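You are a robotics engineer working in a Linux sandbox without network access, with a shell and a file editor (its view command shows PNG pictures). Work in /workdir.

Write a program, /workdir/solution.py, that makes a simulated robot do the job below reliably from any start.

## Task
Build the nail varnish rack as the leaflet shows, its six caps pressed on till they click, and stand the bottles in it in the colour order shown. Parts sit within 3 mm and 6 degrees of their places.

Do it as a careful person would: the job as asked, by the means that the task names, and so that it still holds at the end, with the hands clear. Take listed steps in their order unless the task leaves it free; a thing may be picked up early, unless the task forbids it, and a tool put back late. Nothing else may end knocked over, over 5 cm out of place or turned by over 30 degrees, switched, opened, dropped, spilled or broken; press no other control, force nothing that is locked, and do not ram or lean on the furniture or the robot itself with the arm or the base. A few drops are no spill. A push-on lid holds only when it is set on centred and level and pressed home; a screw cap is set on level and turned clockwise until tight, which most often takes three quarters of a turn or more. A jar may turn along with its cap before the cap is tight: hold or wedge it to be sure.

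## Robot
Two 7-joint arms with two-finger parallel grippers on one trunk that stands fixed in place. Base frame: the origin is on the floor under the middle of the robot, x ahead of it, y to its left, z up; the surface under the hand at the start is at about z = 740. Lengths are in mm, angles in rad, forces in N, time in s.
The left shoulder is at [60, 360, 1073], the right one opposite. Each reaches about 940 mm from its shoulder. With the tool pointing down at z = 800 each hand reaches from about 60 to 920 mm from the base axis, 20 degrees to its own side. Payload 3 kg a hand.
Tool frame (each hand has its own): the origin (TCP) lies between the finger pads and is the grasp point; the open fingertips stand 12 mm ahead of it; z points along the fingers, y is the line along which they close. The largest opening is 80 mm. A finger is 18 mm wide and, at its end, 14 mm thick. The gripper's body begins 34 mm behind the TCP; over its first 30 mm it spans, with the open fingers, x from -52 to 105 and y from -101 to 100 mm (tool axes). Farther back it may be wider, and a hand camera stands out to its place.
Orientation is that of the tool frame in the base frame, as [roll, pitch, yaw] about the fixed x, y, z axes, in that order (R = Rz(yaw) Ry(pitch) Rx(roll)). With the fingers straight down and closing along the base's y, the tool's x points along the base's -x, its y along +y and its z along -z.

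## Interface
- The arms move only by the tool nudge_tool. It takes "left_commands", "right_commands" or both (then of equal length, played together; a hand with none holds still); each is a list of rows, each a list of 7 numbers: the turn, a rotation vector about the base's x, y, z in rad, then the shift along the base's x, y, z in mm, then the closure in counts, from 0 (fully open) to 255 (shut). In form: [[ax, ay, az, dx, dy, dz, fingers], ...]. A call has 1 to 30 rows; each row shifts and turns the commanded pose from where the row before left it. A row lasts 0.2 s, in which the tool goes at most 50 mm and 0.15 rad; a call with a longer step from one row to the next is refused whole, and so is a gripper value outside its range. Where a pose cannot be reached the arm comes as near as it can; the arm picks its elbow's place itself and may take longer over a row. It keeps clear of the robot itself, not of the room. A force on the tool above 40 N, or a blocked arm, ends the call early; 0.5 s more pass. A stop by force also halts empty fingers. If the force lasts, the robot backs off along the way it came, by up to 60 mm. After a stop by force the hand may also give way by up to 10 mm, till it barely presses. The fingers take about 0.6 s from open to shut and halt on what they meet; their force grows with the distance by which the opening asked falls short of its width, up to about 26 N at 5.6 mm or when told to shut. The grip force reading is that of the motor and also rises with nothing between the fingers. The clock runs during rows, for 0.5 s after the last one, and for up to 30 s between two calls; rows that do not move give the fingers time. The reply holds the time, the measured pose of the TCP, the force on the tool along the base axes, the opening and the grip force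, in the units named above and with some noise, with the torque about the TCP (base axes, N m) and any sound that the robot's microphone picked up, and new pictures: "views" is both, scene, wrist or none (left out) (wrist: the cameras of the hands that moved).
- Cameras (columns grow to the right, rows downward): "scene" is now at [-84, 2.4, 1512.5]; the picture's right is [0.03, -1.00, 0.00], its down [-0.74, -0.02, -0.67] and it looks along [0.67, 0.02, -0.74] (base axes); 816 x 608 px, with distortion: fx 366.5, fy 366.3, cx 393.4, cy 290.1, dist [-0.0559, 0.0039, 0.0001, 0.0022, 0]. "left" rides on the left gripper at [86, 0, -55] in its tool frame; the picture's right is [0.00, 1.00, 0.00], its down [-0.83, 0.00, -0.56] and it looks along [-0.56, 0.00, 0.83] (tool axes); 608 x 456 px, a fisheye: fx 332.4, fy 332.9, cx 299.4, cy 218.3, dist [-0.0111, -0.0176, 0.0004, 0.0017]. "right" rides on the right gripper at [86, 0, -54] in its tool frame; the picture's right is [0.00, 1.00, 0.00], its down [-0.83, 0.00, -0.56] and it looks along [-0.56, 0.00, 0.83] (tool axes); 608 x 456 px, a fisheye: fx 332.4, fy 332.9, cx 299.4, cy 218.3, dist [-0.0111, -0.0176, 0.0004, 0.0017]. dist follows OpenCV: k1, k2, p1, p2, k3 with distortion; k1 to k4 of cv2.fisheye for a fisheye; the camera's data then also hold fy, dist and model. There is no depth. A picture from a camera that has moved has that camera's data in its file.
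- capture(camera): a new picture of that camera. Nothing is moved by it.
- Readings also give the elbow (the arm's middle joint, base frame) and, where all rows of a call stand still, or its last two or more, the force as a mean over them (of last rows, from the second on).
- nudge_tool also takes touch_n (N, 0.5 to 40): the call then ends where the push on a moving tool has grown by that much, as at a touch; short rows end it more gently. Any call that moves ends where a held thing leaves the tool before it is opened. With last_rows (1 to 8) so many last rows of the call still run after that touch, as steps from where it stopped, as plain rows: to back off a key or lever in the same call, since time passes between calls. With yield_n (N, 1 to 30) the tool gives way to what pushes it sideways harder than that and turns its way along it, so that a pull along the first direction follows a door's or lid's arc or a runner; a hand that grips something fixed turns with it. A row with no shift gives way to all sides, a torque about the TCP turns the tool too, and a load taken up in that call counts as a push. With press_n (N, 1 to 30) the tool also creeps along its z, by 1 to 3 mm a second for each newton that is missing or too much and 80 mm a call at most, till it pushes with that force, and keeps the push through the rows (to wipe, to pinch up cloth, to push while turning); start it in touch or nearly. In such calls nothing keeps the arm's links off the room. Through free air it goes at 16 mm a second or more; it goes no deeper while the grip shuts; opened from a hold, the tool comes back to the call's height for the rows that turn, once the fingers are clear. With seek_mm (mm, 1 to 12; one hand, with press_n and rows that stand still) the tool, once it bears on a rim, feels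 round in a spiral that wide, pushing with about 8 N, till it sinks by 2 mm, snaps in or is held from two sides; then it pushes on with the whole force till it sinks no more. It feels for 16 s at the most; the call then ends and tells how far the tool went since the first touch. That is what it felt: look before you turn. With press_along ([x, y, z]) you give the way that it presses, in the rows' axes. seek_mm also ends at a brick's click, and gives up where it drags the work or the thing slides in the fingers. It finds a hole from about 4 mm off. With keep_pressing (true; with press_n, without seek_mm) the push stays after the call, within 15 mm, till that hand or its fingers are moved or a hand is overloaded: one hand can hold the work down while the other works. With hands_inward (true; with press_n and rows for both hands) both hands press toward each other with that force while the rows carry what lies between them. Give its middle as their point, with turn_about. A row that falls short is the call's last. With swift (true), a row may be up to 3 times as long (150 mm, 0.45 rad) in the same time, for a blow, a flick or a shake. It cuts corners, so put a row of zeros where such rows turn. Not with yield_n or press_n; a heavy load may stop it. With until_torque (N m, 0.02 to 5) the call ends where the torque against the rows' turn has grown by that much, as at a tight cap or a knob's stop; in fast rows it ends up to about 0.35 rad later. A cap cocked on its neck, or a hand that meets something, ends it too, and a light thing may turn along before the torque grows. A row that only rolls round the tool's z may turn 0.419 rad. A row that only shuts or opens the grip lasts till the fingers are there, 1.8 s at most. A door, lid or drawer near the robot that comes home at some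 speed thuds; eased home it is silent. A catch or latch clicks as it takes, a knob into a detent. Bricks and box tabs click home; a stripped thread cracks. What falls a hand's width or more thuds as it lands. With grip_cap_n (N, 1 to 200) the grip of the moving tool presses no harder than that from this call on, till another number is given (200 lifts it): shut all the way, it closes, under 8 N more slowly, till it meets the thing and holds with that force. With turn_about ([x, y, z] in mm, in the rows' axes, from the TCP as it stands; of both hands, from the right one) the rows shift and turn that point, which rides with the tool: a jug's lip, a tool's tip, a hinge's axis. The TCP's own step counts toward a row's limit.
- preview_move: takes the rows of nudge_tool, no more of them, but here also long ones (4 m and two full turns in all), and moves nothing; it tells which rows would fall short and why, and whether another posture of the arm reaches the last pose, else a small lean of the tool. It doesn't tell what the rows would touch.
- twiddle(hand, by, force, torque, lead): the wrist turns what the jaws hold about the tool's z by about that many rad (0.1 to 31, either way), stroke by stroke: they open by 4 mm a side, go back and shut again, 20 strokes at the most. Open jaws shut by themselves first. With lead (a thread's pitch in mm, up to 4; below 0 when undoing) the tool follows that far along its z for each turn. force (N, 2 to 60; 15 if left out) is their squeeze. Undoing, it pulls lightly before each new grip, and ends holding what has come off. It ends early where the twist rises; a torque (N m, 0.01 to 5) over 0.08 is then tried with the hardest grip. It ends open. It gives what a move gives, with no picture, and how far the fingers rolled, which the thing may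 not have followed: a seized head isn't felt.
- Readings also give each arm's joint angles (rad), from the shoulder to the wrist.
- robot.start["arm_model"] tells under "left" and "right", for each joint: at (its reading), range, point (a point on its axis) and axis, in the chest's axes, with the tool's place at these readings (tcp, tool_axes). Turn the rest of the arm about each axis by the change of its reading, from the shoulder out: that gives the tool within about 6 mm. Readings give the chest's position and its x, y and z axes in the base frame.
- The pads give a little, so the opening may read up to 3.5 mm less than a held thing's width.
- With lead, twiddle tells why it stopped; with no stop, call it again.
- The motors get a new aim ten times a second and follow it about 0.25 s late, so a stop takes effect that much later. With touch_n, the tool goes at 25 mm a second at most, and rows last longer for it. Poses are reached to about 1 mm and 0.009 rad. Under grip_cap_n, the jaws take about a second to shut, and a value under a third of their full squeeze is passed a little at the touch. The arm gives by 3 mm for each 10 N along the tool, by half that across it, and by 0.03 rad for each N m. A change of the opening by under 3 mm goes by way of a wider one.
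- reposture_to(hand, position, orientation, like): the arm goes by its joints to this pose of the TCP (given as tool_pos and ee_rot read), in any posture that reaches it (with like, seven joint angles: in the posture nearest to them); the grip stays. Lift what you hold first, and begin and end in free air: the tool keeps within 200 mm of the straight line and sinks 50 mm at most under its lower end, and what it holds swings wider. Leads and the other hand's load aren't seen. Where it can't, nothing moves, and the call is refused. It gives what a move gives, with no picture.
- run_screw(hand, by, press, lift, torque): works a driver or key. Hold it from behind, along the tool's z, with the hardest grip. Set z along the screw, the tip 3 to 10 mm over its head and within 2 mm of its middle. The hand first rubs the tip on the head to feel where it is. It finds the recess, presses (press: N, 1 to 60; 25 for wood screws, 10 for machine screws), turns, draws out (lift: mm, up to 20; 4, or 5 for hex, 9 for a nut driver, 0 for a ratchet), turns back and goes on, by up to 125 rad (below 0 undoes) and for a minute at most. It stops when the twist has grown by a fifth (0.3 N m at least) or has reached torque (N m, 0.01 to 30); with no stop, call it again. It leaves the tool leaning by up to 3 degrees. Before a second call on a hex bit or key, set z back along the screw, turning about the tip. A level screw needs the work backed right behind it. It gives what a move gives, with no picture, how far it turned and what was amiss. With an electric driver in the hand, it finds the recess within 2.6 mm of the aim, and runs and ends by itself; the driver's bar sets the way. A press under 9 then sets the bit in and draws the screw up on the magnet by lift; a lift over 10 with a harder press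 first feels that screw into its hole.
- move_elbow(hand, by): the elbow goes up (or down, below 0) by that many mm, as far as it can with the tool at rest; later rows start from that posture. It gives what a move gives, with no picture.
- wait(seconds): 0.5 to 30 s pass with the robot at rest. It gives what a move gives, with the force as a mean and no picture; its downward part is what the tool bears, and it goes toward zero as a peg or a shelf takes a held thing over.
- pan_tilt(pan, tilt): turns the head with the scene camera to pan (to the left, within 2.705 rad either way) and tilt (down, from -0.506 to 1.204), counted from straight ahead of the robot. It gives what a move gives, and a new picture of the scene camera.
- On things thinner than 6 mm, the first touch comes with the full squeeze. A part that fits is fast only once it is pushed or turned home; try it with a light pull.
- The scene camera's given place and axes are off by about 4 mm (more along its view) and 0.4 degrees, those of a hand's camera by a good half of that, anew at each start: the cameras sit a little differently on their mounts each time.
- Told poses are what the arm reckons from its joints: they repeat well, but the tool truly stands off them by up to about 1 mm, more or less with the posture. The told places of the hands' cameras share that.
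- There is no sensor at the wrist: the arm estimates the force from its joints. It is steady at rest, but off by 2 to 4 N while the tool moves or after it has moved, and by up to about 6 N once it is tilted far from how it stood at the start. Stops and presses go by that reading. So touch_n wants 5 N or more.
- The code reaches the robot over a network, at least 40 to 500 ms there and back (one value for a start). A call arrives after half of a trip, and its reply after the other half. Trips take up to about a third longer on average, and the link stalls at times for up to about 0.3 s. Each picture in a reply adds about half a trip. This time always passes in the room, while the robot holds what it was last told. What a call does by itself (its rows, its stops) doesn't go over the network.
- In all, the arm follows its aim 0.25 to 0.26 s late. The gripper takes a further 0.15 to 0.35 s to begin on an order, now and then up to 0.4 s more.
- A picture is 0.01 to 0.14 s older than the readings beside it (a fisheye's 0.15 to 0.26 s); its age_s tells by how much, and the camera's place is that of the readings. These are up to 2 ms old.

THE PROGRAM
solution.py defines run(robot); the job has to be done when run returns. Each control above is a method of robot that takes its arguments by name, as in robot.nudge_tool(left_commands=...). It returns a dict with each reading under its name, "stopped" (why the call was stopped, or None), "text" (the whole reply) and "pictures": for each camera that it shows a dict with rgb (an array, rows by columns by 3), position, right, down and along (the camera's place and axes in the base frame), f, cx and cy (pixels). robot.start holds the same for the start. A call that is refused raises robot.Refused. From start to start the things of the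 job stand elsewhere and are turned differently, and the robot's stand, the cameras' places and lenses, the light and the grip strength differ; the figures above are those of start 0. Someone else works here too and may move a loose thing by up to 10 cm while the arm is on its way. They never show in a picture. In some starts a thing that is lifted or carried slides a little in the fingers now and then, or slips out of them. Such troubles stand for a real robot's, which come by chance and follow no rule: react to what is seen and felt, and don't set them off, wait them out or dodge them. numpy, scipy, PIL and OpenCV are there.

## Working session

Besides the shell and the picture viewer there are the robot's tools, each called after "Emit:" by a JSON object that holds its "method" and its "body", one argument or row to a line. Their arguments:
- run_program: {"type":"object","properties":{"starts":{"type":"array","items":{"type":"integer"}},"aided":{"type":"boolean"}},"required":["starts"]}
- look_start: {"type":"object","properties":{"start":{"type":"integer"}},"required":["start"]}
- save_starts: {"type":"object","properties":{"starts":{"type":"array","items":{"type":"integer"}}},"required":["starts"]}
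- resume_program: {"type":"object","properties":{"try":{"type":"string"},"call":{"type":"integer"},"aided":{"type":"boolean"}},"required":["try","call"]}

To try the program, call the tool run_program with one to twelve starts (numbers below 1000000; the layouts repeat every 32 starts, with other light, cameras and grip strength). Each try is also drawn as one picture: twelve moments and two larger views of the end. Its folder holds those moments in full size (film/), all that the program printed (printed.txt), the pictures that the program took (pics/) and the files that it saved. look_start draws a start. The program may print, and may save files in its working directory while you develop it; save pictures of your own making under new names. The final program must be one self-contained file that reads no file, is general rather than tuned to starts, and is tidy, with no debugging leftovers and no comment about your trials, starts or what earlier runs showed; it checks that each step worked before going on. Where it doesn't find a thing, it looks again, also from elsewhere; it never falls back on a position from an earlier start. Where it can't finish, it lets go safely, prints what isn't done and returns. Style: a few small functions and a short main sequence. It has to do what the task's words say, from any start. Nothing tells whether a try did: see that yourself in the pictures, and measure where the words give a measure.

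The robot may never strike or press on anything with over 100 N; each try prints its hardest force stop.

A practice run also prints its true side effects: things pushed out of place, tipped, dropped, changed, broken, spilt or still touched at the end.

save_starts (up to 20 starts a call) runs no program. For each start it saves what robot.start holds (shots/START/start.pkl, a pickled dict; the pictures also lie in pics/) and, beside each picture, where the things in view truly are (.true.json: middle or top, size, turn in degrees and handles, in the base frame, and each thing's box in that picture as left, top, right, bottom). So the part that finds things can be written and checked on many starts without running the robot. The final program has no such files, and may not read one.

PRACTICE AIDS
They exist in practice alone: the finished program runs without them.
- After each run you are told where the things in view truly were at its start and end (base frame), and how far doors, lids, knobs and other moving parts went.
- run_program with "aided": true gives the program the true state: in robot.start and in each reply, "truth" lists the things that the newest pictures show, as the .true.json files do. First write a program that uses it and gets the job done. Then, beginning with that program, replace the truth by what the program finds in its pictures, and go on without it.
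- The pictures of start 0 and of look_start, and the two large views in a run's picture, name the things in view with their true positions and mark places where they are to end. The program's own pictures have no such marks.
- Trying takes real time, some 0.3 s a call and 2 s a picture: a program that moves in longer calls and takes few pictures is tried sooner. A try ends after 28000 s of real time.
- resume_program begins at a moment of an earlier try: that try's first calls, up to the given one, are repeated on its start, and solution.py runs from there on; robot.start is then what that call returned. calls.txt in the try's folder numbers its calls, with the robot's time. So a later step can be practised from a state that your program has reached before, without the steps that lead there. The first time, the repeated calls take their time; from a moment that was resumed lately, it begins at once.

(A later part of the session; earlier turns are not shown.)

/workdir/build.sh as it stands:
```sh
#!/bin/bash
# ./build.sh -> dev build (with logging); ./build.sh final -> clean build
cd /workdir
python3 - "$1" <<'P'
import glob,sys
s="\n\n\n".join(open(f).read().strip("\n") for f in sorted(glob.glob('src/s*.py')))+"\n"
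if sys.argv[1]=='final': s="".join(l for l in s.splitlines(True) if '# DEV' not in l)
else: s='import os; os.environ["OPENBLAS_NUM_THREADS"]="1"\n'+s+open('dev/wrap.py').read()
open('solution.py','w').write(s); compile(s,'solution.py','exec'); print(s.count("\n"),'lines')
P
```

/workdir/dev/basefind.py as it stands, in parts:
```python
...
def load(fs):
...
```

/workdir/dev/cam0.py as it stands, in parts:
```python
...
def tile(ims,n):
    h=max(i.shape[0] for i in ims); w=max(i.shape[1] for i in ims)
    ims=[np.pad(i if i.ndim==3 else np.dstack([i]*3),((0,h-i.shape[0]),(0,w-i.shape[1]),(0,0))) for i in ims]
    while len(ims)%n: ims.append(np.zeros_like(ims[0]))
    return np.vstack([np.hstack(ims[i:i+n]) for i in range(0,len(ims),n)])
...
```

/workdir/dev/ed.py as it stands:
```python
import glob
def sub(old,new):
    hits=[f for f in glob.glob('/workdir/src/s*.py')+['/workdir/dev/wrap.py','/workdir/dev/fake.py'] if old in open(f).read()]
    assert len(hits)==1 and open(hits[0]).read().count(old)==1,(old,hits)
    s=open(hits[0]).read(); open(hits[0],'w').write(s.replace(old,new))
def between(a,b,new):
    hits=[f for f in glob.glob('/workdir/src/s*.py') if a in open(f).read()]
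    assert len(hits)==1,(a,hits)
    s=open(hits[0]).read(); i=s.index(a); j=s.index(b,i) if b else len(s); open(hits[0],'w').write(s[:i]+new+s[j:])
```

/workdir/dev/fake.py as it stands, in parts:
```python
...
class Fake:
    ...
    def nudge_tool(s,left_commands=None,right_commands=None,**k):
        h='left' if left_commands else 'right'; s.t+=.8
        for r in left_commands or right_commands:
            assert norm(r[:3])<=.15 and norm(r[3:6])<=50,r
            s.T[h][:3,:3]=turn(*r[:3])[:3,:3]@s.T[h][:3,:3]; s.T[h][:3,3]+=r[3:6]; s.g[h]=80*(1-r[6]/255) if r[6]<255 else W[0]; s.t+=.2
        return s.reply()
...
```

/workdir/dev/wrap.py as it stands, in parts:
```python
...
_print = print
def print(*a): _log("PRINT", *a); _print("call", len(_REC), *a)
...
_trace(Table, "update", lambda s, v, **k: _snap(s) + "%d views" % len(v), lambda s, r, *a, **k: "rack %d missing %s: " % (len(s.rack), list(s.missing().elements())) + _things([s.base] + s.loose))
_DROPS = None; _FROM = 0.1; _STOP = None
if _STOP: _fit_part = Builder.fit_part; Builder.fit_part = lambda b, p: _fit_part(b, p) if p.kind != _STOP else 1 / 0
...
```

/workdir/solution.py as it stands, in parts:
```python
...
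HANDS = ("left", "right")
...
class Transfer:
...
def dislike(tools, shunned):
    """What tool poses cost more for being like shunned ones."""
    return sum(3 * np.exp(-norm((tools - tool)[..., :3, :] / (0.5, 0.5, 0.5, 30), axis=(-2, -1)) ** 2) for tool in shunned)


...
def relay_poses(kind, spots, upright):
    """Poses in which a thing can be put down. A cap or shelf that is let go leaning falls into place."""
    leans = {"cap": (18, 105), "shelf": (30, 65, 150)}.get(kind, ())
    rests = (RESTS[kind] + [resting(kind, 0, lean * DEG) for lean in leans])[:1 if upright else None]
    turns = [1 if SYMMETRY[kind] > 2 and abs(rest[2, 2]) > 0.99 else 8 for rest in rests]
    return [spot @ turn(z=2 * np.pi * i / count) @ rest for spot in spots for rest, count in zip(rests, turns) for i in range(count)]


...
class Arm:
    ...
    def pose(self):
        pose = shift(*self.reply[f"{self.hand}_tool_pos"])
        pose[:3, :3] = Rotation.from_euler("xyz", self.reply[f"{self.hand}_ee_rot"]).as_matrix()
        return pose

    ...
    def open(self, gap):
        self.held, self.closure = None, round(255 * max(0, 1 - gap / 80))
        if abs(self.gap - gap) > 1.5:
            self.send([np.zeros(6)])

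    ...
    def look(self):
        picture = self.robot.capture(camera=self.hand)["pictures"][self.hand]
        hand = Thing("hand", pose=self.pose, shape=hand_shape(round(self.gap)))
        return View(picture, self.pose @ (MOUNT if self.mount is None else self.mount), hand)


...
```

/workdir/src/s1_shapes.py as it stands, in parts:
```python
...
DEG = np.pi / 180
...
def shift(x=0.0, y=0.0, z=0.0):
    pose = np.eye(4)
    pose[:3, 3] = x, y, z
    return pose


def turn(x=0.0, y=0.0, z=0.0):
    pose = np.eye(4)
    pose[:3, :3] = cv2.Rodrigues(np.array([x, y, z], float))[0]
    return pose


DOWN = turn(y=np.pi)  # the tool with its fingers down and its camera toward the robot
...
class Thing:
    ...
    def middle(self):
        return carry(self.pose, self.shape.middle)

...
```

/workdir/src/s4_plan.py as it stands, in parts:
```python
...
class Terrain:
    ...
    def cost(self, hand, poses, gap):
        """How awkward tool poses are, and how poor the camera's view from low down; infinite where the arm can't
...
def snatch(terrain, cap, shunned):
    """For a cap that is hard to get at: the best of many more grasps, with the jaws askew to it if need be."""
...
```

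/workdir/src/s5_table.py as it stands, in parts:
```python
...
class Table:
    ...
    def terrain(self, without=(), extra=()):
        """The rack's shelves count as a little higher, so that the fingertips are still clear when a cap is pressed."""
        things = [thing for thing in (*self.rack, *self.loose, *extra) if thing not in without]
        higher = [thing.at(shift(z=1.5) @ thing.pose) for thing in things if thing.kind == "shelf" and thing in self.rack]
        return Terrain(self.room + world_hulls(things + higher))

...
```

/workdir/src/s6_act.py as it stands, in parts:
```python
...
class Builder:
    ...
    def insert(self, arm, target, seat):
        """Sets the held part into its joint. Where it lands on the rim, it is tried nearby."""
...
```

```bash
cd /workdir && ./build.sh && sed -i 's/_STOP = None/_STOP = "shelf"/' solution.py && cat >> solution.py <<'E'

_run2 = run
def run(robot):
    if robot.start["left_tool_pos"][0] < 850:
        return _run2(robot)
    arm = Arm(robot, "left"); np.set_printoptions(precision=2)
    _print(arm.pose, arm.gap, robot.start["text"][:300], robot.start["left_joint angles"]); arm.look()
    arm.open(19); _print(arm.gap); arm.look()
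    arm.reply = robot.nudge_tool(left_commands=[[0] * 6 + [255]], grip_cap_n=5); _print(arm.gap, arm.pose[:3, 3]); arm.look()
    arm.reply = robot.nudge_tool(left_commands=[[0] * 6 + [255]] * 3, grip_cap_n=200); _print(arm.gap, arm.pose[:3, 3]); arm.look()
E
```

```text
1798 lines
```

Emit:
{"method": "resume_program", "body": {
  "try": "028_start290",
  "call": 72,
  "aided": true
}}

```text
start 290: the program ran to its end; ended at 369 s after 118 calls; force stops 0; side effects: none; picture: runs/029_start290/film.png
truly, at the start (base frame, mm): rack base middle [688.0, -75.0, 757.0], turned -90.0 degrees; stepped rack side middle [688.0, -228.0, 798.0], turned -90.0 degrees; stepped rack side middle [688.0, -274.0, 798.0], turned -90.0 degrees; rack shelf middle [507.0, -141.0, 751.0], turned 89.0 degrees; red varnish bottle middle [463.0, -479.0, 778.0], turned -17.0 degrees; orange varnish bottle middle [735.0, -346.0, 784.0], turned 101.0 degrees; yellow varnish bottle middle [416.0, -230.0, 778.0], turned 62.0 degrees; rack shelf middle [536.0, 273.0, 752.0], turned 52.0 degrees; green varnish bottle middle [434.0, -290.0, 778.0], turned -27.0 degrees; teal varnish bottle middle [784.0, -551.0, 778.0], turned -127.0 degrees; blue varnish bottle middle [568.0, -66.0, 784.0], turned -115.0 degrees; rack shelf middle [720.0, 185.0, 752.0], turned -90.0 degrees; purple varnish bottle middle [881.0, -154.0, 778.0], turned -122.0 degrees; pink varnish bottle middle [544.0, -325.0, 784.0], turned 90.0 degrees; white varnish bottle middle [575.0, -429.0, 784.0], turned -105.0 degrees; gold end cap middle [785.0, 191.0, 753.0], turned 177.0 degrees
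truly, at the end (base frame, mm): rack base middle [688.0, -75.0, 757.0], turned -90.0 degrees; stepped rack side middle [689.0, 13.0, 808.0], turned -90.0 degrees; stepped rack side middle [688.0, -163.0, 808.0], turned -90.0 degrees; rack shelf middle [507.0, -141.0, 751.0], turned 89.0 degrees; red varnish bottle middle [463.0, -479.0, 778.0], turned -17.0 degrees; orange varnish bottle middle [735.0, -346.0, 784.0], turned 101.0 degrees; yellow varnish bottle middle [416.0, -230.0, 778.0], turned 62.0 degrees; rack shelf middle [536.0, 273.0, 752.0], turned 51.0 degrees; green varnish bottle middle [434.0, -290.0, 778.0], turned -27.0 degrees; teal varnish bottle middle [784.0, -551.0, 778.0], turned -127.0 degrees; blue varnish bottle middle [568.0, -66.0, 784.0], turned -115.0 degrees; rack shelf middle [720.0, 185.0, 752.0], turned -90.0 degrees; purple varnish bottle middle [881.0, -154.0, 778.0], turned -122.0 degrees; pink varnish bottle middle [544.0, -325.0, 784.0], turned 90.0 degrees; white varnish bottle middle [575.0, -429.0, 784.0], turned -105.0 degrees; gold end cap middle [785.0, 191.0, 753.0], turned 177.0 degrees
call 118 TEST END
real 696 cpu 453
```

Emit:
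{"method": "resume_program", "body": {
  "try": "028_start295",
  "call": 133,
  "aided": true
}}

```text
start 295: the program ran to its end; ended at 327 s after 7 calls; force stops 0; side effects: none; picture: runs/030_start295/film.png
truly, at the start (base frame, mm): rack base middle [612.0, 54.0, 757.0], turned 93.0 degrees; stepped rack side middle [688.0, -78.0, 798.0], turned -90.0 degrees; stepped rack side middle [688.0, -124.0, 798.0], turned -90.0 degrees; rack shelf middle [556.0, 335.0, 752.0], turned -90.0 degrees; red varnish bottle middle [485.0, -113.0, 778.0], turned -12.0 degrees; orange varnish bottle middle [681.0, -379.0, 755.0], turned 3.0 degrees; yellow varnish bottle middle [444.0, -212.0, 778.0], turned 169.0 degrees; rack shelf middle [405.0, 265.0, 746.0], turned 40.0 degrees; green varnish bottle middle [744.0, 64.0, 784.0], turned -6.0 degrees; teal varnish bottle middle [587.0, -233.0, 784.0], turned -154.0 degrees; blue varnish bottle middle [604.0, -383.0, 778.0], turned 130.0 degrees; rack shelf middle [702.0, 372.0, 752.0], turned 134.0 degrees; purple varnish bottle middle [873.0, -313.0, 778.0], turned 0.0 degrees; pink varnish bottle middle [726.0, -177.0, 784.0], turned 139.0 degrees; white varnish bottle middle [812.0, -51.0, 784.0], turned 129.0 degrees; gold end cap middle [762.0, 184.0, 753.0], turned 59.0 degrees
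truly, at the end (base frame, mm): rack base middle [612.0, 54.0, 757.0], turned 93.0 degrees; stepped rack side middle [688.0, -78.0, 798.0], turned -90.0 degrees; stepped rack side middle [688.0, -124.0, 798.0], turned -90.0 degrees; rack shelf middle [556.0, 335.0, 752.0], turned -90.0 degrees; red varnish bottle middle [485.0, -113.0, 778.0], turned -12.0 degrees; orange varnish bottle middle [681.0, -379.0, 755.0], turned 3.0 degrees; yellow varnish bottle middle [444.0, -212.0, 778.0], turned 169.0 degrees; rack shelf middle [405.0, 265.0, 746.0], turned 40.0 degrees; green varnish bottle middle [418.0, 109.0, 778.0], turned -5.0 degrees; teal varnish bottle middle [587.0, -233.0, 784.0], turned -154.0 degrees; blue varnish bottle middle [604.0, -383.0, 778.0], turned 130.0 degrees; rack shelf middle [702.0, 372.0, 752.0], turned 134.0 degrees; purple varnish bottle middle [873.0, -313.0, 778.0], turned 0.0 degrees; pink varnish bottle middle [726.0, -177.0, 784.0], turned 139.0 degrees; white varnish bottle middle [812.0, -51.0, 784.0], turned 129.0 degrees; gold end cap middle [409.0, -1.0, 747.0], turned -119.0 degrees
[[  0.74   0.28   0.62 898.5 ]
 [  0.15  -0.96   0.25 136.6 ]
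 [  0.66  -0.1   -0.75 760.  ]
 [  0.     0.     0.     1.  ]] 28.0 time: 319.7
left_tool_pos: [898.5, 136.6, 760.0]
left_ee_rot: [-3.013, -0.719, 0.196]
left_contact_force: [2.2, 1.5, -0.5]
left_wrist_torque: [-0.33, 0.17, -0.22]
left_finger_gap: 28.0
left_grasp_force: 0.0
left_joint angles: [0.361, 1.438, -0.154, 0.707, -0.674, 0.55, -2.012]
left_elbow: [367.9, 25 [0.361, 1.438, -0.154, 0.707, -0.674, 0.55, -2.012]
18.9
0.0 [898.6 136.5 760.5]
0.0 [898.6 136.5 760.5]
```

```bash
cd /workdir; cat /tmp/o1; ls -dt runs/* | head -2; cut -c1-190 $(ls -dt runs/*290* | head -1)/log.txt | tail -40
```

```text
14 0.18 0.52 0.17 0.16 0.55* 0.17 0.15 0.15 0.11 0.14 0.14 0.18
37 0.20 0.41* 0.16 0.17 0.18 0.14 0.13 0.15 0.14 0.14 0.19 0.14
57 0.20 0.51* 0.17 0.17 0.19 0.13 0.14 0.15 0.16 0.21 0.15 0.18
77 0.18 0.16 0.18 0.17 0.15 0.15 0.10 0.16 0.16 0.19 0.16 0.18
97 0.21 0.38* 0.15 0.14 0.17 0.15 0.15 0.16 0.14 0.12 0.19 0.15
117 0.17 0.46* 0.12 0.16 0.15 0.15 0.14 0.17 0.16 0.17 0.12 0.18
runs/030_start295
runs/029_start290
0 build 
3   fit find_mat mat 1 share 0.54 [1.1 0.5 -0.0] [0.0 0.0 0.5] at [668.1 -77.5 740.0] T0 
28 update 8 views
28   fit find_mat mat 1 share 0.46 [-0.6 1.0 0.0] [0.0 -0.0 -0.1] at [669.4 -80.0 740.0] T0 
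28   fit find_rack base 1 share 0.54 [39.7 -75.1 7.6] [-0.0 -0.2 -0.3] at [689.7 -75.1 747.6] T0 ERR [1.7 -0.1 1.6] T0 yaw -0.3
28   update rack 1 missing [('side', '')]: base 691,-75,758 0.00; shelf 722,184,753 0.79; shelf 508,-141,750 T9 0.62; shelf 537,273,753 0.74; side 689,-227,798 0.57; red 464,-480,777 0.75; o
71 update 20 views
71   fit find_rack base 1 share 0.52 [-0.7 -0.8 -0.0] [-0.0 0.0 -0.2] at [689.9 -75.8 747.0] T0 ERR [1.9 -0.7 1.0] T0 yaw -0.2
71   update rack 1 missing []: base 690,-76,758 0.00; shelf 537,273,755 0.70; side 689,-227,797 0.66; orange 735,-346,783 0.71; yellow 416,-231,778 0.69; teal 784,-550,777 0.77; white 574,-4
71 transfer side right SEAT cost 3.0 w10 [721.6 -227.1 825.3] tilt 0 yaw -0 -> [723.2 12.1 836.6] tilt -0 yaw -0
74   fit examine side 1 share 0.52 [-0.3 -0.5 0.0] [-0.0 -0.0 0.4] at [688.3 -227.6 745.2] T0 ERR [0.3 0.5 -0.8] T0 yaw +0.1
74   fit examine side 1 share 0.52 [0.0 -0.0 0.3] [0.0 -0.1 -0.0] at [688.5 -227.6 745.5] T0 ERR [0.3 0.4 -0.5] T0 yaw +0.1
74   fit examine side 1 share 0.67 [0.4 -0.4 0.0] [-0.0 -0.0 -0.3] at [688.9 -228.0 745.5] T0 ERR [0.7 0.1 -0.5] T0 yaw -0.2
84   fit check_hold side 1 share 0.67 [0.1 0.1 -1.4] [0.0 0.2 -0.0] at [686.4 12.3 785.2] T5 ERR [0.4 0.4 1.0] T5 yaw -0.2
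84   fit aim base 1 share 0.59 [-2.1 0.7 0.2] [-0.0 0.0 -0.3] at [687.9 -75.4 747.0] T0 ERR [-0.1 -0.4 1.0] T0 yaw -0.3
86   lower short 0.2 off [-0.5 0.1] F [-0.1 2.4 1.5] gap 9.8
90   lower short 0.3 off [1.1 0.0] F [0.2 4.6 2.1] gap 9.8
93   fit check_seat side 2 share 0.63 [0.5 0.5 0.4] [-0.0 0.0 0.0] at [688.9 13.1 757.2] T0 ERR [-0.0 0.2 1.2] T0 yaw -0.3
93   fit check_seat side 1 share 0.78 [0.2 -0.0 -0.0] [-0.0 -0.3 -0.0] at [689.4 13.1 757.1] T0 ERR [0.2 0.2 1.1] T0 yaw -0.3
93 transfer side right SEAT cost 4.6 w10 [739.8 -293.6 825.5] tilt -1 yaw 0 -> [721.1 -162.9 837.6] tilt -0 yaw -0
99   fit examine side 1 share 0.48 [-0.5 0.9 -0.8] [-0.2 -0.0 -0.6] at [705.4 -271.9 748.0] T15 ERR [-0.0 -1.5 0.2] T13 yaw -0.3
99   fit examine side 1 share 0.51 [0.1 0.0 -0.5] [-0.7 -0.6 -0.1] at [706.0 -272.6 747.4] T14 ERR [0.1 -1.5 -0.3] T13 yaw -0.4
99   fit examine side 1 share 0.46 [0.7 2.2 -0.0] [-0.0 0.0 -0.1] at [706.7 -270.4 747.4] T14 ERR [0.7 0.7 -0.3] T13 yaw -0.5
108   fit check_hold side 1 share 0.65 [0.1 -0.2 -1.0] [0.6 -0.3 -0.0] at [684.3 -163.4 786.6] T5 ERR [0.7 0.4 1.4] T5 yaw -0.5
108   fit aim base 2 share 0.64 [-0.2 -0.4 -1.1] [-0.0 0.0 -0.0] at [688.3 -75.3 746.3] T0 ERR [0.3 -0.3 0.3] T0 yaw -0.3
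111   lower short -0.2 off [0.5 0.4] F [0.1 1.7 -0.3] gap 9.8
115   lower short 0.8 off [0.9 -0.2] F [-1.1 0.6 4.0] gap 9.8
118   fit check_seat side 3 share 0.67 [0.1 0.4 0.1] [0.0 0.0 -0.0] at [687.9 -162.9 756.7] T0 ERR [-0.1 0.2 0.7] T0 yaw -0.4
118   fit check_seat side 1 share 0.71 [0.1 -0.0 -0.1] [-0.0 -0.2 -0.1] at [688.1 -162.9 756.6] T0 ERR [0.0 0.2 0.6] T0 yaw -0.4
118 PRINT TEST END
```

```bash
cd /workdir && ./build.sh final; cat > dev/r295b.py <<'E'
import sys,pickle,os,time; sys.path.insert(0,'dev')
from basefind import *
np.set_printoptions(precision=1,suppress=True)
T=pickle.load(open('/tmp/T295.pkl','rb'))
T.loose=[t for t in T.loose if t.colour!='green' and not (t.kind=='cap' and t.middle[0]>880)]
cap=Thing('cap','gold',shift(908.5,138.5,740)); ter=T.terrain()
t0=time.time(); tr=snatch(ter,cap,[]); print(tr.cost,inv(tr.grasp)@[0,0,7,1],(cap.pose@tr.grasp)[:3],time.time()-t0)
rnd=np.random.default_rng(0)
for gap in (28,24):
  for ahead in (9,10.5,12,13,14.5):
    P=rnd.uniform((170,-60,-12,-6),(215,-30,12,6),(6000,4))
    tools=np.array([shift(*cap.middle)@turn(z=a*DEG)@DOWN@turn(y=t*DEG)@turn(x=l*DEG)@shift(x,0,-ahead) for a,t,l,x in P*(1,-1,1,1)]+[shift(*cap.middle)@turn(z=(a-180)*DEG)@DOWN@turn(y=t*DEG)@turn(x=l*DEG)@shift(x,0,-ahead) for a,t,l,x in P])
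    c=np.concatenate([ter.cost('left',t,gap) for t in np.split(tools,12)])
    for k in (0,1):
        cc=c[k*6000:][:6000]; print(gap,ahead,k,np.isfinite(cc).sum(),cc.min().round(1),P[cc.argmin()],end=' | ')
    print()
E
export OMP_NUM_THREADS=1 OPENBLAS_NUM_THREADS=1; python3 dev/r295b.py; grep -h -A3 SNATCH runs/0[12]*/log.txt | grep -c SNATCH; grep -h -A6 SNATCH runs/0[12]*/log.txt | grep "SNATCH\|PRINT" | cut -c1-150
```

```text
1704 lines
14
313 transfer gold cap right relay cost 2.3 w16 [848.9 -199.9 756.4] tilt 0 yaw 150 -> SNATCH
72 transfer gold cap left aside cost 4.3 w16 [831.9 236.7 763.0] tilt 16 yaw 0 -> SNATCH
50 transfer gold cap left aside cost 10.1 w16 [884.9 76.3 756.4] tilt -36 yaw -170 -> SNATCH
58 transfer gold cap left aside cost 7.3 w16 [885.6 76.8 759.1] tilt -36 yaw -170 -> SNATCH
64 transfer gold cap left aside cost 5.8 w16 [835.7 230.3 758.4] tilt -32 yaw 180 -> SNATCH
73 transfer gold cap left aside cost 3.7 w16 [835.8 230.5 757.7] tilt -36 yaw 180 -> SNATCH
73 transfer gold cap left aside cost 6.3 w16 [831.9 236.4 763.6] tilt 12 yaw 0 -> SNATCH
79 transfer gold cap left aside cost 6.4 w16 [832.4 236.9 762.9] tilt 12 yaw 0 -> SNATCH
50 transfer gold cap left aside cost 7.6 w16 [886.4 76.1 758.1] tilt -36 yaw -170 -> SNATCH
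60 transfer gold cap left aside cost 6.5 w16 [889.7 77.0 759.5] tilt -40 yaw 180 -> SNATCH
79 transfer gold cap left aside cost 4.4 w16 [822.5 414.8 759.7] tilt -24 yaw -150 -> SNATCH
86 transfer gold cap left aside cost 4.7 w16 [822.0 415.2 759.6] tilt -28 yaw -150 -> SNATCH
61 transfer gold cap left aside cost 8.0 w14 [235.3 -397.7 763.8] tilt -40 yaw 180 -> SNATCH
222 transfer gold cap left aside cost 8.7 w16 [236.6 -392.8 764.3] tilt -40 yaw 170 -> SNATCHTraceback (most recent call last):
  File "/workdir/dev/r295b.py", line 7, in <module>
    t0=time.time(); tr=snatch(ter,cap,[]); print(tr.cost,inv(tr.grasp)@[0,0,7,1],(cap.pose@tr.grasp)[:3],time.time()-t0)
                                                 ^^^^^^^
AttributeError: 'NoneType' object has no attribute 'cost'
```

```bash
cd /workdir && sed -i 's/^t0=time.time(); tr=snatch.*/for p in ((908,137),(909,136.6),(907,138)):\n    c2=cap.at(shift(*p,740)); tr=snatch(ter,c2,[]); print(p,tr and (tr.cost,inv(tr.grasp)@[0,0,7,1],(c2.pose@tr.grasp)[:3,3]))/' dev/r295b.py; export OMP_NUM_THREADS=1 OPENBLAS_NUM_THREADS=1; python3 dev/r295b.py
```

```text
(908, 137) (np.float64(8.938085970457092), array([ 0. ,  0. , 14.5,  1. ]), array([899.2, 133.8, 758.1]))
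(909, 136.6) (np.float64(10.248901933368703), array([-4. , -0. , 14.5,  1. ]), array([903.1, 134.5, 760.7]))
(907, 138) (np.float64(10.259933239410554), array([-4. , -0. , 14.5,  1. ]), array([901.2, 135.2, 760.6]))
28 9 0 0 inf [198.7 -51.9 -11.   -5.8] | 28 9 1 0 inf [198.7 -51.9 -11.   -5.8] | 
28 10.5 0 1 8.1 [196.3 -45.8   5.5   4.9] | 28 10.5 1 0 inf [181.2 -59.   -5.6   2. ] | 
28 12 0 2 7.9 [196.1 -43.8   5.3   3.9] | 28 12 1 0 inf [189.8 -44.3  -3.3   2.7] | 
28 13 0 4 6.5 [188.1 -45.6   7.8   4.2] | 28 13 1 0 inf [190.8 -34.4   9.1  -4.8] | 
28 14.5 0 16 6.4 [184.  -45.1   9.7   4.6] | 28 14.5 1 0 inf [187.4 -54.2 -10.5   4.8] | 
24 9 0 0 inf [183.1 -52.1   7.3   5.6] | 24 9 1 0 inf [183.1 -52.1   7.3   5.6] | 
24 10.5 0 3 6.9 [196.8 -44.2   2.1   3.1] | 24 10.5 1 0 inf [213.2 -46.6  10.9   4.5] | 
24 12 0 3 7.0 [191.5 -44.    6.5   3.8] | 24 12 1 0 inf [186.3 -36.5  -4.1  -1.1] | 
24 13 0 11 6.3 [191.9 -43.7   4.4   2.3] | 24 13 1 0 inf [193.4 -35.   -7.    4.7] | 
24 14.5 0 19 6.0 [196.4 -40.6   0.1   0.7] | 24 14.5 1 0 inf [212.1 -35.8  10.4  -2.3] | 
```

```bash
cd /workdir && python3 - <<'E'
import sys; sys.path.insert(0,'dev')
from ed import *
between('def snatch(terrain, cap, shunned):','def relay_poses(','''def best_snatch(terrain, hand, cap, choices, shunned):
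    """The transfer for the best of some choices of a grasp (yaw, tilt and lean in degrees, aside, ahead), and that choice."""
    tools, aside, ahead = np.tile(shift(*cap.middle), (len(choices), 1, 1)), choices[:, 3].clip(-5, 5), choices[:, 4]
    tools[:, :3, :3] = Rotation.from_euler("ZYX", choices[:, :3] + (0, 180, 0), degrees=True).as_matrix()
    tools[:, :3, 3] += aside[:, None] * tools[:, :3, 0] - ahead[:, None] * tools[:, :3, 2]
    askew = np.arcsin(np.minimum(abs(tools[:, :3, 1] @ cap.pose[:3, 2]), 1))
    shallow = 0.025 * aside ** 2 + 0.08 * (ahead - 9) ** 2 + 0.2 * (ahead - 11).clip(0) ** 2
    costs = terrain.cost(hand, tools, 26) + shallow + 30 * tools[:, 2, 1] ** 2 + 6 * np.sin(2 * askew) ** 2 + dislike(tools, shunned)
    best = np.argmin(costs)
    width = np.interp(askew[best] / DEG, (20, 45, 80), (16, 17.5, 14))
    return Transfer(hand, width, 26, inv(cap.pose) @ tools[best], None, False, costs[best]), choices[best]


def snatch(terrain, cap, shunned):
    """For a cap that is hard to get at: the best of many more grasps, with the jaws askew to it if need be; or None."""
    grid = np.array(list(itertools.product([0], range(-52, 41, 4), (0, -7, 7), (0, -4, 4), (9, 12, 15))))
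    found = [best_snatch(terrain, hand, cap, grid + (yaw, 0, 0, 0, 0), shunned) for hand in HANDS for yaw in range(0, 360, 10)]
    for steps in np.random.default_rng(0).normal(0, (6, 4, 4, 2, 2), (8, 500, 5)) * np.linspace(0, 1, 500)[:, None]:
        found = [best_snatch(terrain, transfer.hand, cap, choice + steps, shunned)
                 for transfer, choice in sorted(found, key=lambda pair: pair[0].cost)[:3]]
    return min((transfer for transfer, _ in found if np.isfinite(transfer.cost)), key=lambda transfer: transfer.cost, default=None)


''')
E
cat > dev/r295c.py <<'E'
import sys,pickle,os,time; sys.path.insert(0,'dev')
from basefind import *
np.set_printoptions(precision=2,suppress=True)
T=pickle.load(open('/tmp/T295.pkl','rb'))
T.loose=[t for t in T.loose if t.colour!='green' and not (t.kind=='cap' and t.middle[0]>880)]
ter=T.terrain()
for p in ((908.5,138.5),(909,136.6),(895,75),(905,100),(912,110),(840,300),(833,420)):
    t0=time.time(); c2=Thing('cap','gold',shift(*p,740)); tr=snatch(ter,c2,[]); print(p,tr and (round(tr.cost,1),(inv(tr.grasp)@[0,0,7,1])[:3],(c2.pose@tr.grasp)[:3,3],(c2.pose@tr.grasp)[2,:3]),round(time.time()-t0,1))
E
export OMP_NUM_THREADS=1 OPENBLAS_NUM_THREADS=1; python3 dev/r295c.py | sed 's/array//g'
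./build.sh && sed -i 's/_STOP = None/_STOP = "side"/' solution.py
```

```text
(908.5, 138.5) (np.float64(8.1), ([ 1.13, -0.  , 12.64]), ([900.04, 135.69, 756.02]), ([ 0.64, -0.01, -0.77])) 2.7
(909, 136.6) (np.float64(7.6), ([-3.3 ,  0.  , 10.84]), ([904.25, 135.03, 757.16]), ([ 0.68,  0.01, -0.73])) 2.9
(895, 75) (np.float64(5.8), ([-1.7,  0. , 11.5]), ([889.31,  74.34, 757.12]), ([ 0.61, -0.04, -0.79])) 2.2
(905, 100) (np.float64(8.7), ([-5.  , -0.  , 11.49]), ([900.75,  98.86, 758.73]), ([ 0.69, -0.07, -0.72])) 2.7
(912, 110) None 1.9
(840, 300) (np.float64(1.0), ([-0.98, -0.  ,  9.05]), ([837.64, 299.96, 755.79]), ([-0.15,  0.  , -0.99])) 4.4
(833, 420) (np.float64(0.2), ([-1.07, -0.  ,  9.  ]), ([830.65, 419.97, 755.75]), ([-0.14, -0.  , -0.99])) 4.6
1805 lines
```

Emit:
{"method": "resume_program", "body": {
  "try": "028_start295",
  "call": 112,
  "aided": true
}}

```text
start 295: the program ran to its end; ended at 546 s after 103 calls; force stops 0; side effects: none; picture: runs/031_start295/film.png
truly, at the start (base frame, mm): rack base middle [612.0, 54.0, 757.0], turned 93.0 degrees; stepped rack side middle [688.0, -78.0, 798.0], turned -90.0 degrees; stepped rack side middle [688.0, -124.0, 798.0], turned -90.0 degrees; rack shelf middle [556.0, 335.0, 752.0], turned -90.0 degrees; red varnish bottle middle [485.0, -113.0, 778.0], turned -12.0 degrees; orange varnish bottle middle [681.0, -379.0, 755.0], turned 3.0 degrees; yellow varnish bottle middle [444.0, -212.0, 778.0], turned 169.0 degrees; rack shelf middle [405.0, 265.0, 746.0], turned 40.0 degrees; green varnish bottle middle [744.0, 64.0, 784.0], turned -6.0 degrees; teal varnish bottle middle [587.0, -233.0, 784.0], turned -154.0 degrees; blue varnish bottle middle [604.0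, -383.0, 778.0], turned 130.0 degrees; rack shelf middle [702.0, 372.0, 752.0], turned 134.0 degrees; purple varnish bottle middle [873.0, -313.0, 778.0], turned 0.0 degrees; pink varnish bottle middle [726.0, -177.0, 784.0], turned 139.0 degrees; white varnish bottle middle [812.0, -51.0, 784.0], turned 129.0 degrees; gold end cap middle [762.0, 184.0, 753.0], turned 59.0 degrees
truly, at the end (base frame, mm): rack base middle [612.0, 54.0, 757.0], turned 93.0 degrees; stepped rack side middle [688.0, -78.0, 798.0], turned -90.0 degrees; stepped rack side middle [688.0, -124.0, 798.0], turned -90.0 degrees; rack shelf middle [556.0, 335.0, 752.0], turned -90.0 degrees; red varnish bottle middle [485.0, -113.0, 778.0], turned -12.0 degrees; orange varnish bottle middle [681.0, -379.0, 755.0], turned 3.0 degrees; yellow varnish bottle middle [444.0, -212.0, 778.0], turned 169.0 degrees; rack shelf middle [405.0, 265.0, 746.0], turned 40.0 degrees; green varnish bottle middle [418.0, 109.0, 778.0], turned -5.0 degrees; teal varnish bottle middle [587.0, -233.0, 784.0], turned -154.0 degrees; blue varnish bottle middle [604.0, -383.0, 778.0], turned 130.0 degrees; rack shelf middle [702.0, 372.0, 752.0], turned 134.0 degrees; purple varnish bottle middle [873.0, -313.0, 778.0], turned 0.0 degrees; pink varnish bottle middle [726.0, -177.0, 784.0], turned 139.0 degrees; gold end cap middle [762.0, 184.0, 753.0], turned 59.0 degrees; gold end cap middle [766.0, 518.0, 747.0], turned 107.0 degrees
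call 103 TEST END
real 460 cpu 164
```

```bash
cd /workdir && ./build.sh final; cut -c1-170 $(ls -dt runs/*295* | head -1)/log.txt | tail -32
```

```text
1711 lines
46   fit examine gold cap 1 share 0.72 [0.2 0.1 -0.2] [0.0 -0.0 -0.1] at [907.1 139.0 741.7] T6 
46   fit examine gold cap 1 share 0.74 [0.3 0.2 -0.0] [0.6 -1.5 0.0] at [907.6 139.3 741.6] T4 
46   fit examine gold cap 1 share 0.74 [0.0 0.0 -0.0] [0.0 -0.0 -0.0] at [907.6 139.3 741.6] T4 
46 transfer gold cap left aside cost 3.4 w16 [816.2 135.1 762.0] tilt -9 yaw 180 -> [479.0 -1.0 754.9] tilt -10 yaw -45
51   fit examine gold cap 1 share 0.58 [-0.3 1.3 0.5] [-2.3 -0.7 0.0] at [817.2 136.5 747.6] T1 
51   fit examine gold cap 1 share 0.70 [-0.0 0.3 -0.0] [1.0 -0.6 -0.0] at [817.2 136.9 747.5] T1 
51   fit examine gold cap 1 share 0.70 [-0.0 0.0 -0.0] [0.0 -0.0 0.0] at [817.2 136.9 747.5] T1 
62   fit check_hold gold cap 1 share 0.69 [-0.3 -0.0 0.0] [0.2 0.3 0.0] at [478.1 0.0 760.1] T0 
63     > touch
63   lower short 0.7 off [-0.6 0.3] F [-0.5 0.4 1.7] gap 15.0
66   fit examine gold cap 1 share 0.75 [-0.0 -0.5 0.2] [0.0 0.0 0.0] at [477.4 -0.2 740.2] T0 
66   fit examine gold cap 1 share 0.75 [-0.1 0.1 0.1] [0.5 0.5 0.0] at [477.2 -0.1 740.3] T1 
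66   fit examine gold cap 1 share 0.75 [-0.0 0.0 0.0] [0.0 -0.0 -0.0] at [477.2 -0.1 740.3] T1 
66 transfer gold cap left aside cost 5.2 w16 [900.5 136.2 756.6] tilt -48 yaw -161 -> SNATCH
75   fit examine gold cap 1 share 0.66 [-0.4 -0.2 -0.2] [0.0 0.0 -1.2] at [907.3 139.0 741.4] T4 
75   fit examine gold cap 1 share 0.70 [0.1 -0.1 -0.0] [1.5 -2.8 0.0] at [907.7 139.1 741.4] T1 
75   fit examine gold cap 1 share 0.69 [0.0 0.0 -0.0] [0.0 -0.0 0.0] at [907.7 139.1 741.4] T1 
75 transfer gold cap left aside cost 4.9 w16 [900.4 136.1 756.3] tilt -48 yaw -158 -> SNATCH
79   fit examine gold cap 1 share 0.67 [0.1 0.3 -0.2] [-0.0 -0.0 0.1] at [907.8 139.4 741.2] T1 
79   fit examine gold cap 1 share 0.74 [-0.1 0.1 -0.0] [0.0 -1.1 0.0] at [907.8 139.5 741.2] T1 
79   fit examine gold cap 1 share 0.74 [-0.0 0.0 -0.0] [-0.0 0.0 -0.0] at [907.8 139.5 741.2] T1 
79 transfer gold cap left aside cost 5.2 w16 [900.6 136.4 756.3] tilt -48 yaw -160 -> SNATCH
83   fit examine gold cap 1 share 0.69 [0.1 -0.1 -0.0] [0.0 0.0 -0.2] at [907.9 139.4 741.2] T1 
83   fit examine gold cap 1 share 0.73 [0.2 0.2 -0.0] [1.2 -0.7 0.0] at [908.3 139.7 741.1] T1 
83   fit examine gold cap 1 share 0.74 [0.0 0.0 -0.0] [-0.0 -0.0 -0.0] at [908.3 139.7 741.1] T1 
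87     > touch
90   fit check_hold gold cap 1 share 0.77 [-0.6 0.1 0.7] [0.0 -0.5 0.1] at [908.4 139.8 755.1] T0 
100     > touch
103   fit examine gold cap 1 share 0.71 [3.1 -0.5 0.1] [-0.0 0.0 -0.0] at [471.7 59.0 740.1] T0 
103   fit examine gold cap 1 share 0.73 [-0.0 -0.1 0.1] [-1.4 0.3 0.0] at [471.7 58.7 740.3] T1 
103   fit examine gold cap 1 share 0.73 [-0.0 0.0 0.0] [-0.0 -0.0 0.0] at [471.6 58.7 740.3] T1 
103 PRINT TEST END
```

```bash
cd /workdir && python3 dev/lint.py; cp solution.py old/solution_v9_clean.py; rm -rf old/src_v9; cp -r src old/src_v9; wc -l solution.py; python3 -c "import ast;ast.parse(open('solution.py').read());print('ok')"; diff <(cat old/solution_v8_clean.py) solution.py | head -150
```

```text
longest lines [142, 142, 142, 145, 145] over 120: 73
longest functions [(21, 'best_push'), (21, 'update'), (22, 'fit'), (22, 'fit_part'), (24, 'climb'), (27, 'posture')]
['            print(f"Trouble: {trouble}.")', '    print("Not fitted: " + ", ".join(map(str, left)) if left else "The rack is built and filled.")']
1711 solution.py
ok
576a577,586
> def lines(thing):
>     """The edges of a part as seen from above. Those of a standing side tell little, so its upright ones count more."""
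>     marks = [("edges", *(part[::3] for part in ABOVE.outline([thing], [])))]
>     if thing.kind == "side" and thing.upright:
>         edges = thing.shape.outline(np.array([0, 1e4, 0]))
>         points = carry(thing.pose, edges[abs(edges[:, 5]) > 0.9, :3][::3])
>         marks.insert(0, ("uprights", points, np.full(len(points), 2 / len(points))))
>     return marks
> 
> 
597c607,608
<         """A map of a colour at a height, or of the edges there as complex numbers that tell their direction."""
---
>         """A map of a colour at a height, of the upright edges there, or of the level edges as complex numbers that
>         tell their direction."""
599a611
>         edges = what in ("edges", "uprights")
602c614
<             self.colours[what] = [np.float32(view.rgb) @ CONTRASTS.T if what == "edges" else view.likeness(what) for view in self.views]
---
>             self.colours[what] = [np.float32(view.rgb) @ CONTRASTS.T if edges else view.likeness(what) for view in self.views]
606c618
<             if what == "edges":
---
>             if edges:
608a621,622
>             if what == "uprights":
>                 flat = (flat * directions(unit(rays[..., :2])).conj()).real
724c738
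<         marks = patches(thing) if thing.colour else [("edges", *(part[::3] for part in ABOVE.outline([thing], [])))]
---
>         marks = patches(thing) if thing.colour else lines(thing)
741c755
<         for _ in range(5):
---
>         for _ in range(12 if what == "uprights" else 5):
970a985,997
> def best_snatch(terrain, hand, cap, choices, shunned):
>     """The transfer for the best of some choices of a grasp (yaw, tilt and lean in degrees, aside, ahead), and that choice."""
>     tools, aside, ahead = np.tile(shift(*cap.middle), (len(choices), 1, 1)), choices[:, 3].clip(-5, 5), choices[:, 4]
>     tools[:, :3, :3] = Rotation.from_euler("ZYX", choices[:, :3] + (0, 180, 0), degrees=True).as_matrix()
>     tools[:, :3, 3] += aside[:, None] * tools[:, :3, 0] - ahead[:, None] * tools[:, :3, 2]
>     askew = np.arcsin(np.minimum(abs(tools[:, :3, 1] @ cap.pose[:3, 2]), 1))
>     shallow = 0.025 * aside ** 2 + 0.08 * (ahead - 9) ** 2 + 0.2 * (ahead - 11).clip(0) ** 2
>     costs = terrain.cost(hand, tools, 26) + shallow + 30 * tools[:, 2, 1] ** 2 + 6 * np.sin(2 * askew) ** 2 + dislike(tools, shunned)
>     best = np.argmin(costs)
>     width = np.interp(askew[best] / DEG, (20, 45, 80), (16, 17.5, 14))
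>     return Transfer(hand, width, 26, inv(cap.pose) @ tools[best], None, False, costs[best]), choices[best]
> 
> 
972,984c999,1005
<     """For a cap that is hard to get at: the best of many more grasps, with the jaws askew to it if need be."""
<     holds = np.array([DOWN @ turn(y=tilt * DEG) @ turn(x=lean * DEG) @ shift(x, 0, -ahead) for tilt, lean, x, ahead
<                       in itertools.product(range(-52, 41, 4), (0, -7, 7), (0, -4, 4), (9, 12, 14.5))])
<     extras = 0.08 * (norm(holds[:, :3, 3], axis=1) - 9) ** 2 + 30 * holds[:, 2, 1] ** 2
<     transfers = []
<     for hand, yaw in itertools.product(HANDS, range(0, 360, 10)):
<         tools = shift(*cap.middle) @ turn(z=yaw * DEG) @ holds
<         askew = np.arcsin(np.minimum(abs(tools[:, :3, 1] @ cap.pose[:3, 2]), 1))
<         costs = terrain.cost(hand, tools, 28) + extras + 6 * np.sin(2 * askew) ** 2 + dislike(tools, shunned)
<         best = np.argmin(costs)
<         width = np.interp(askew[best] / DEG, (20, 45, 80), (16, 17.5, 14))
<         transfers.append(Transfer(hand, width, 28, inv(cap.pose) @ tools[best], None, False, costs[best]))
<     return min((transfer for transfer in transfers if np.isfinite(transfer.cost)), key=lambda transfer: transfer.cost, default=None)
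---
>     """For a cap that is hard to get at: the best of many more grasps, with the jaws askew to it if need be; or None."""
>     grid = np.array(list(itertools.product([0], range(-52, 41, 4), (0, -7, 7), (0, -4, 4), (9, 12, 15))))
>     found = [best_snatch(terrain, hand, cap, grid + (yaw, 0, 0, 0, 0), shunned) for hand in HANDS for yaw in range(0, 360, 10)]
>     for steps in np.random.default_rng(0).normal(0, (6, 4, 4, 2, 2), (8, 500, 5)) * np.linspace(0, 1, 500)[:, None]:
>         found = [best_snatch(terrain, transfer.hand, cap, choice + steps, shunned)
>                  for transfer, choice in sorted(found, key=lambda pair: pair[0].cost)[:3]]
>     return min((transfer for transfer, _ in found if np.isfinite(transfer.cost)), key=lambda transfer: transfer.cost, default=None)
```

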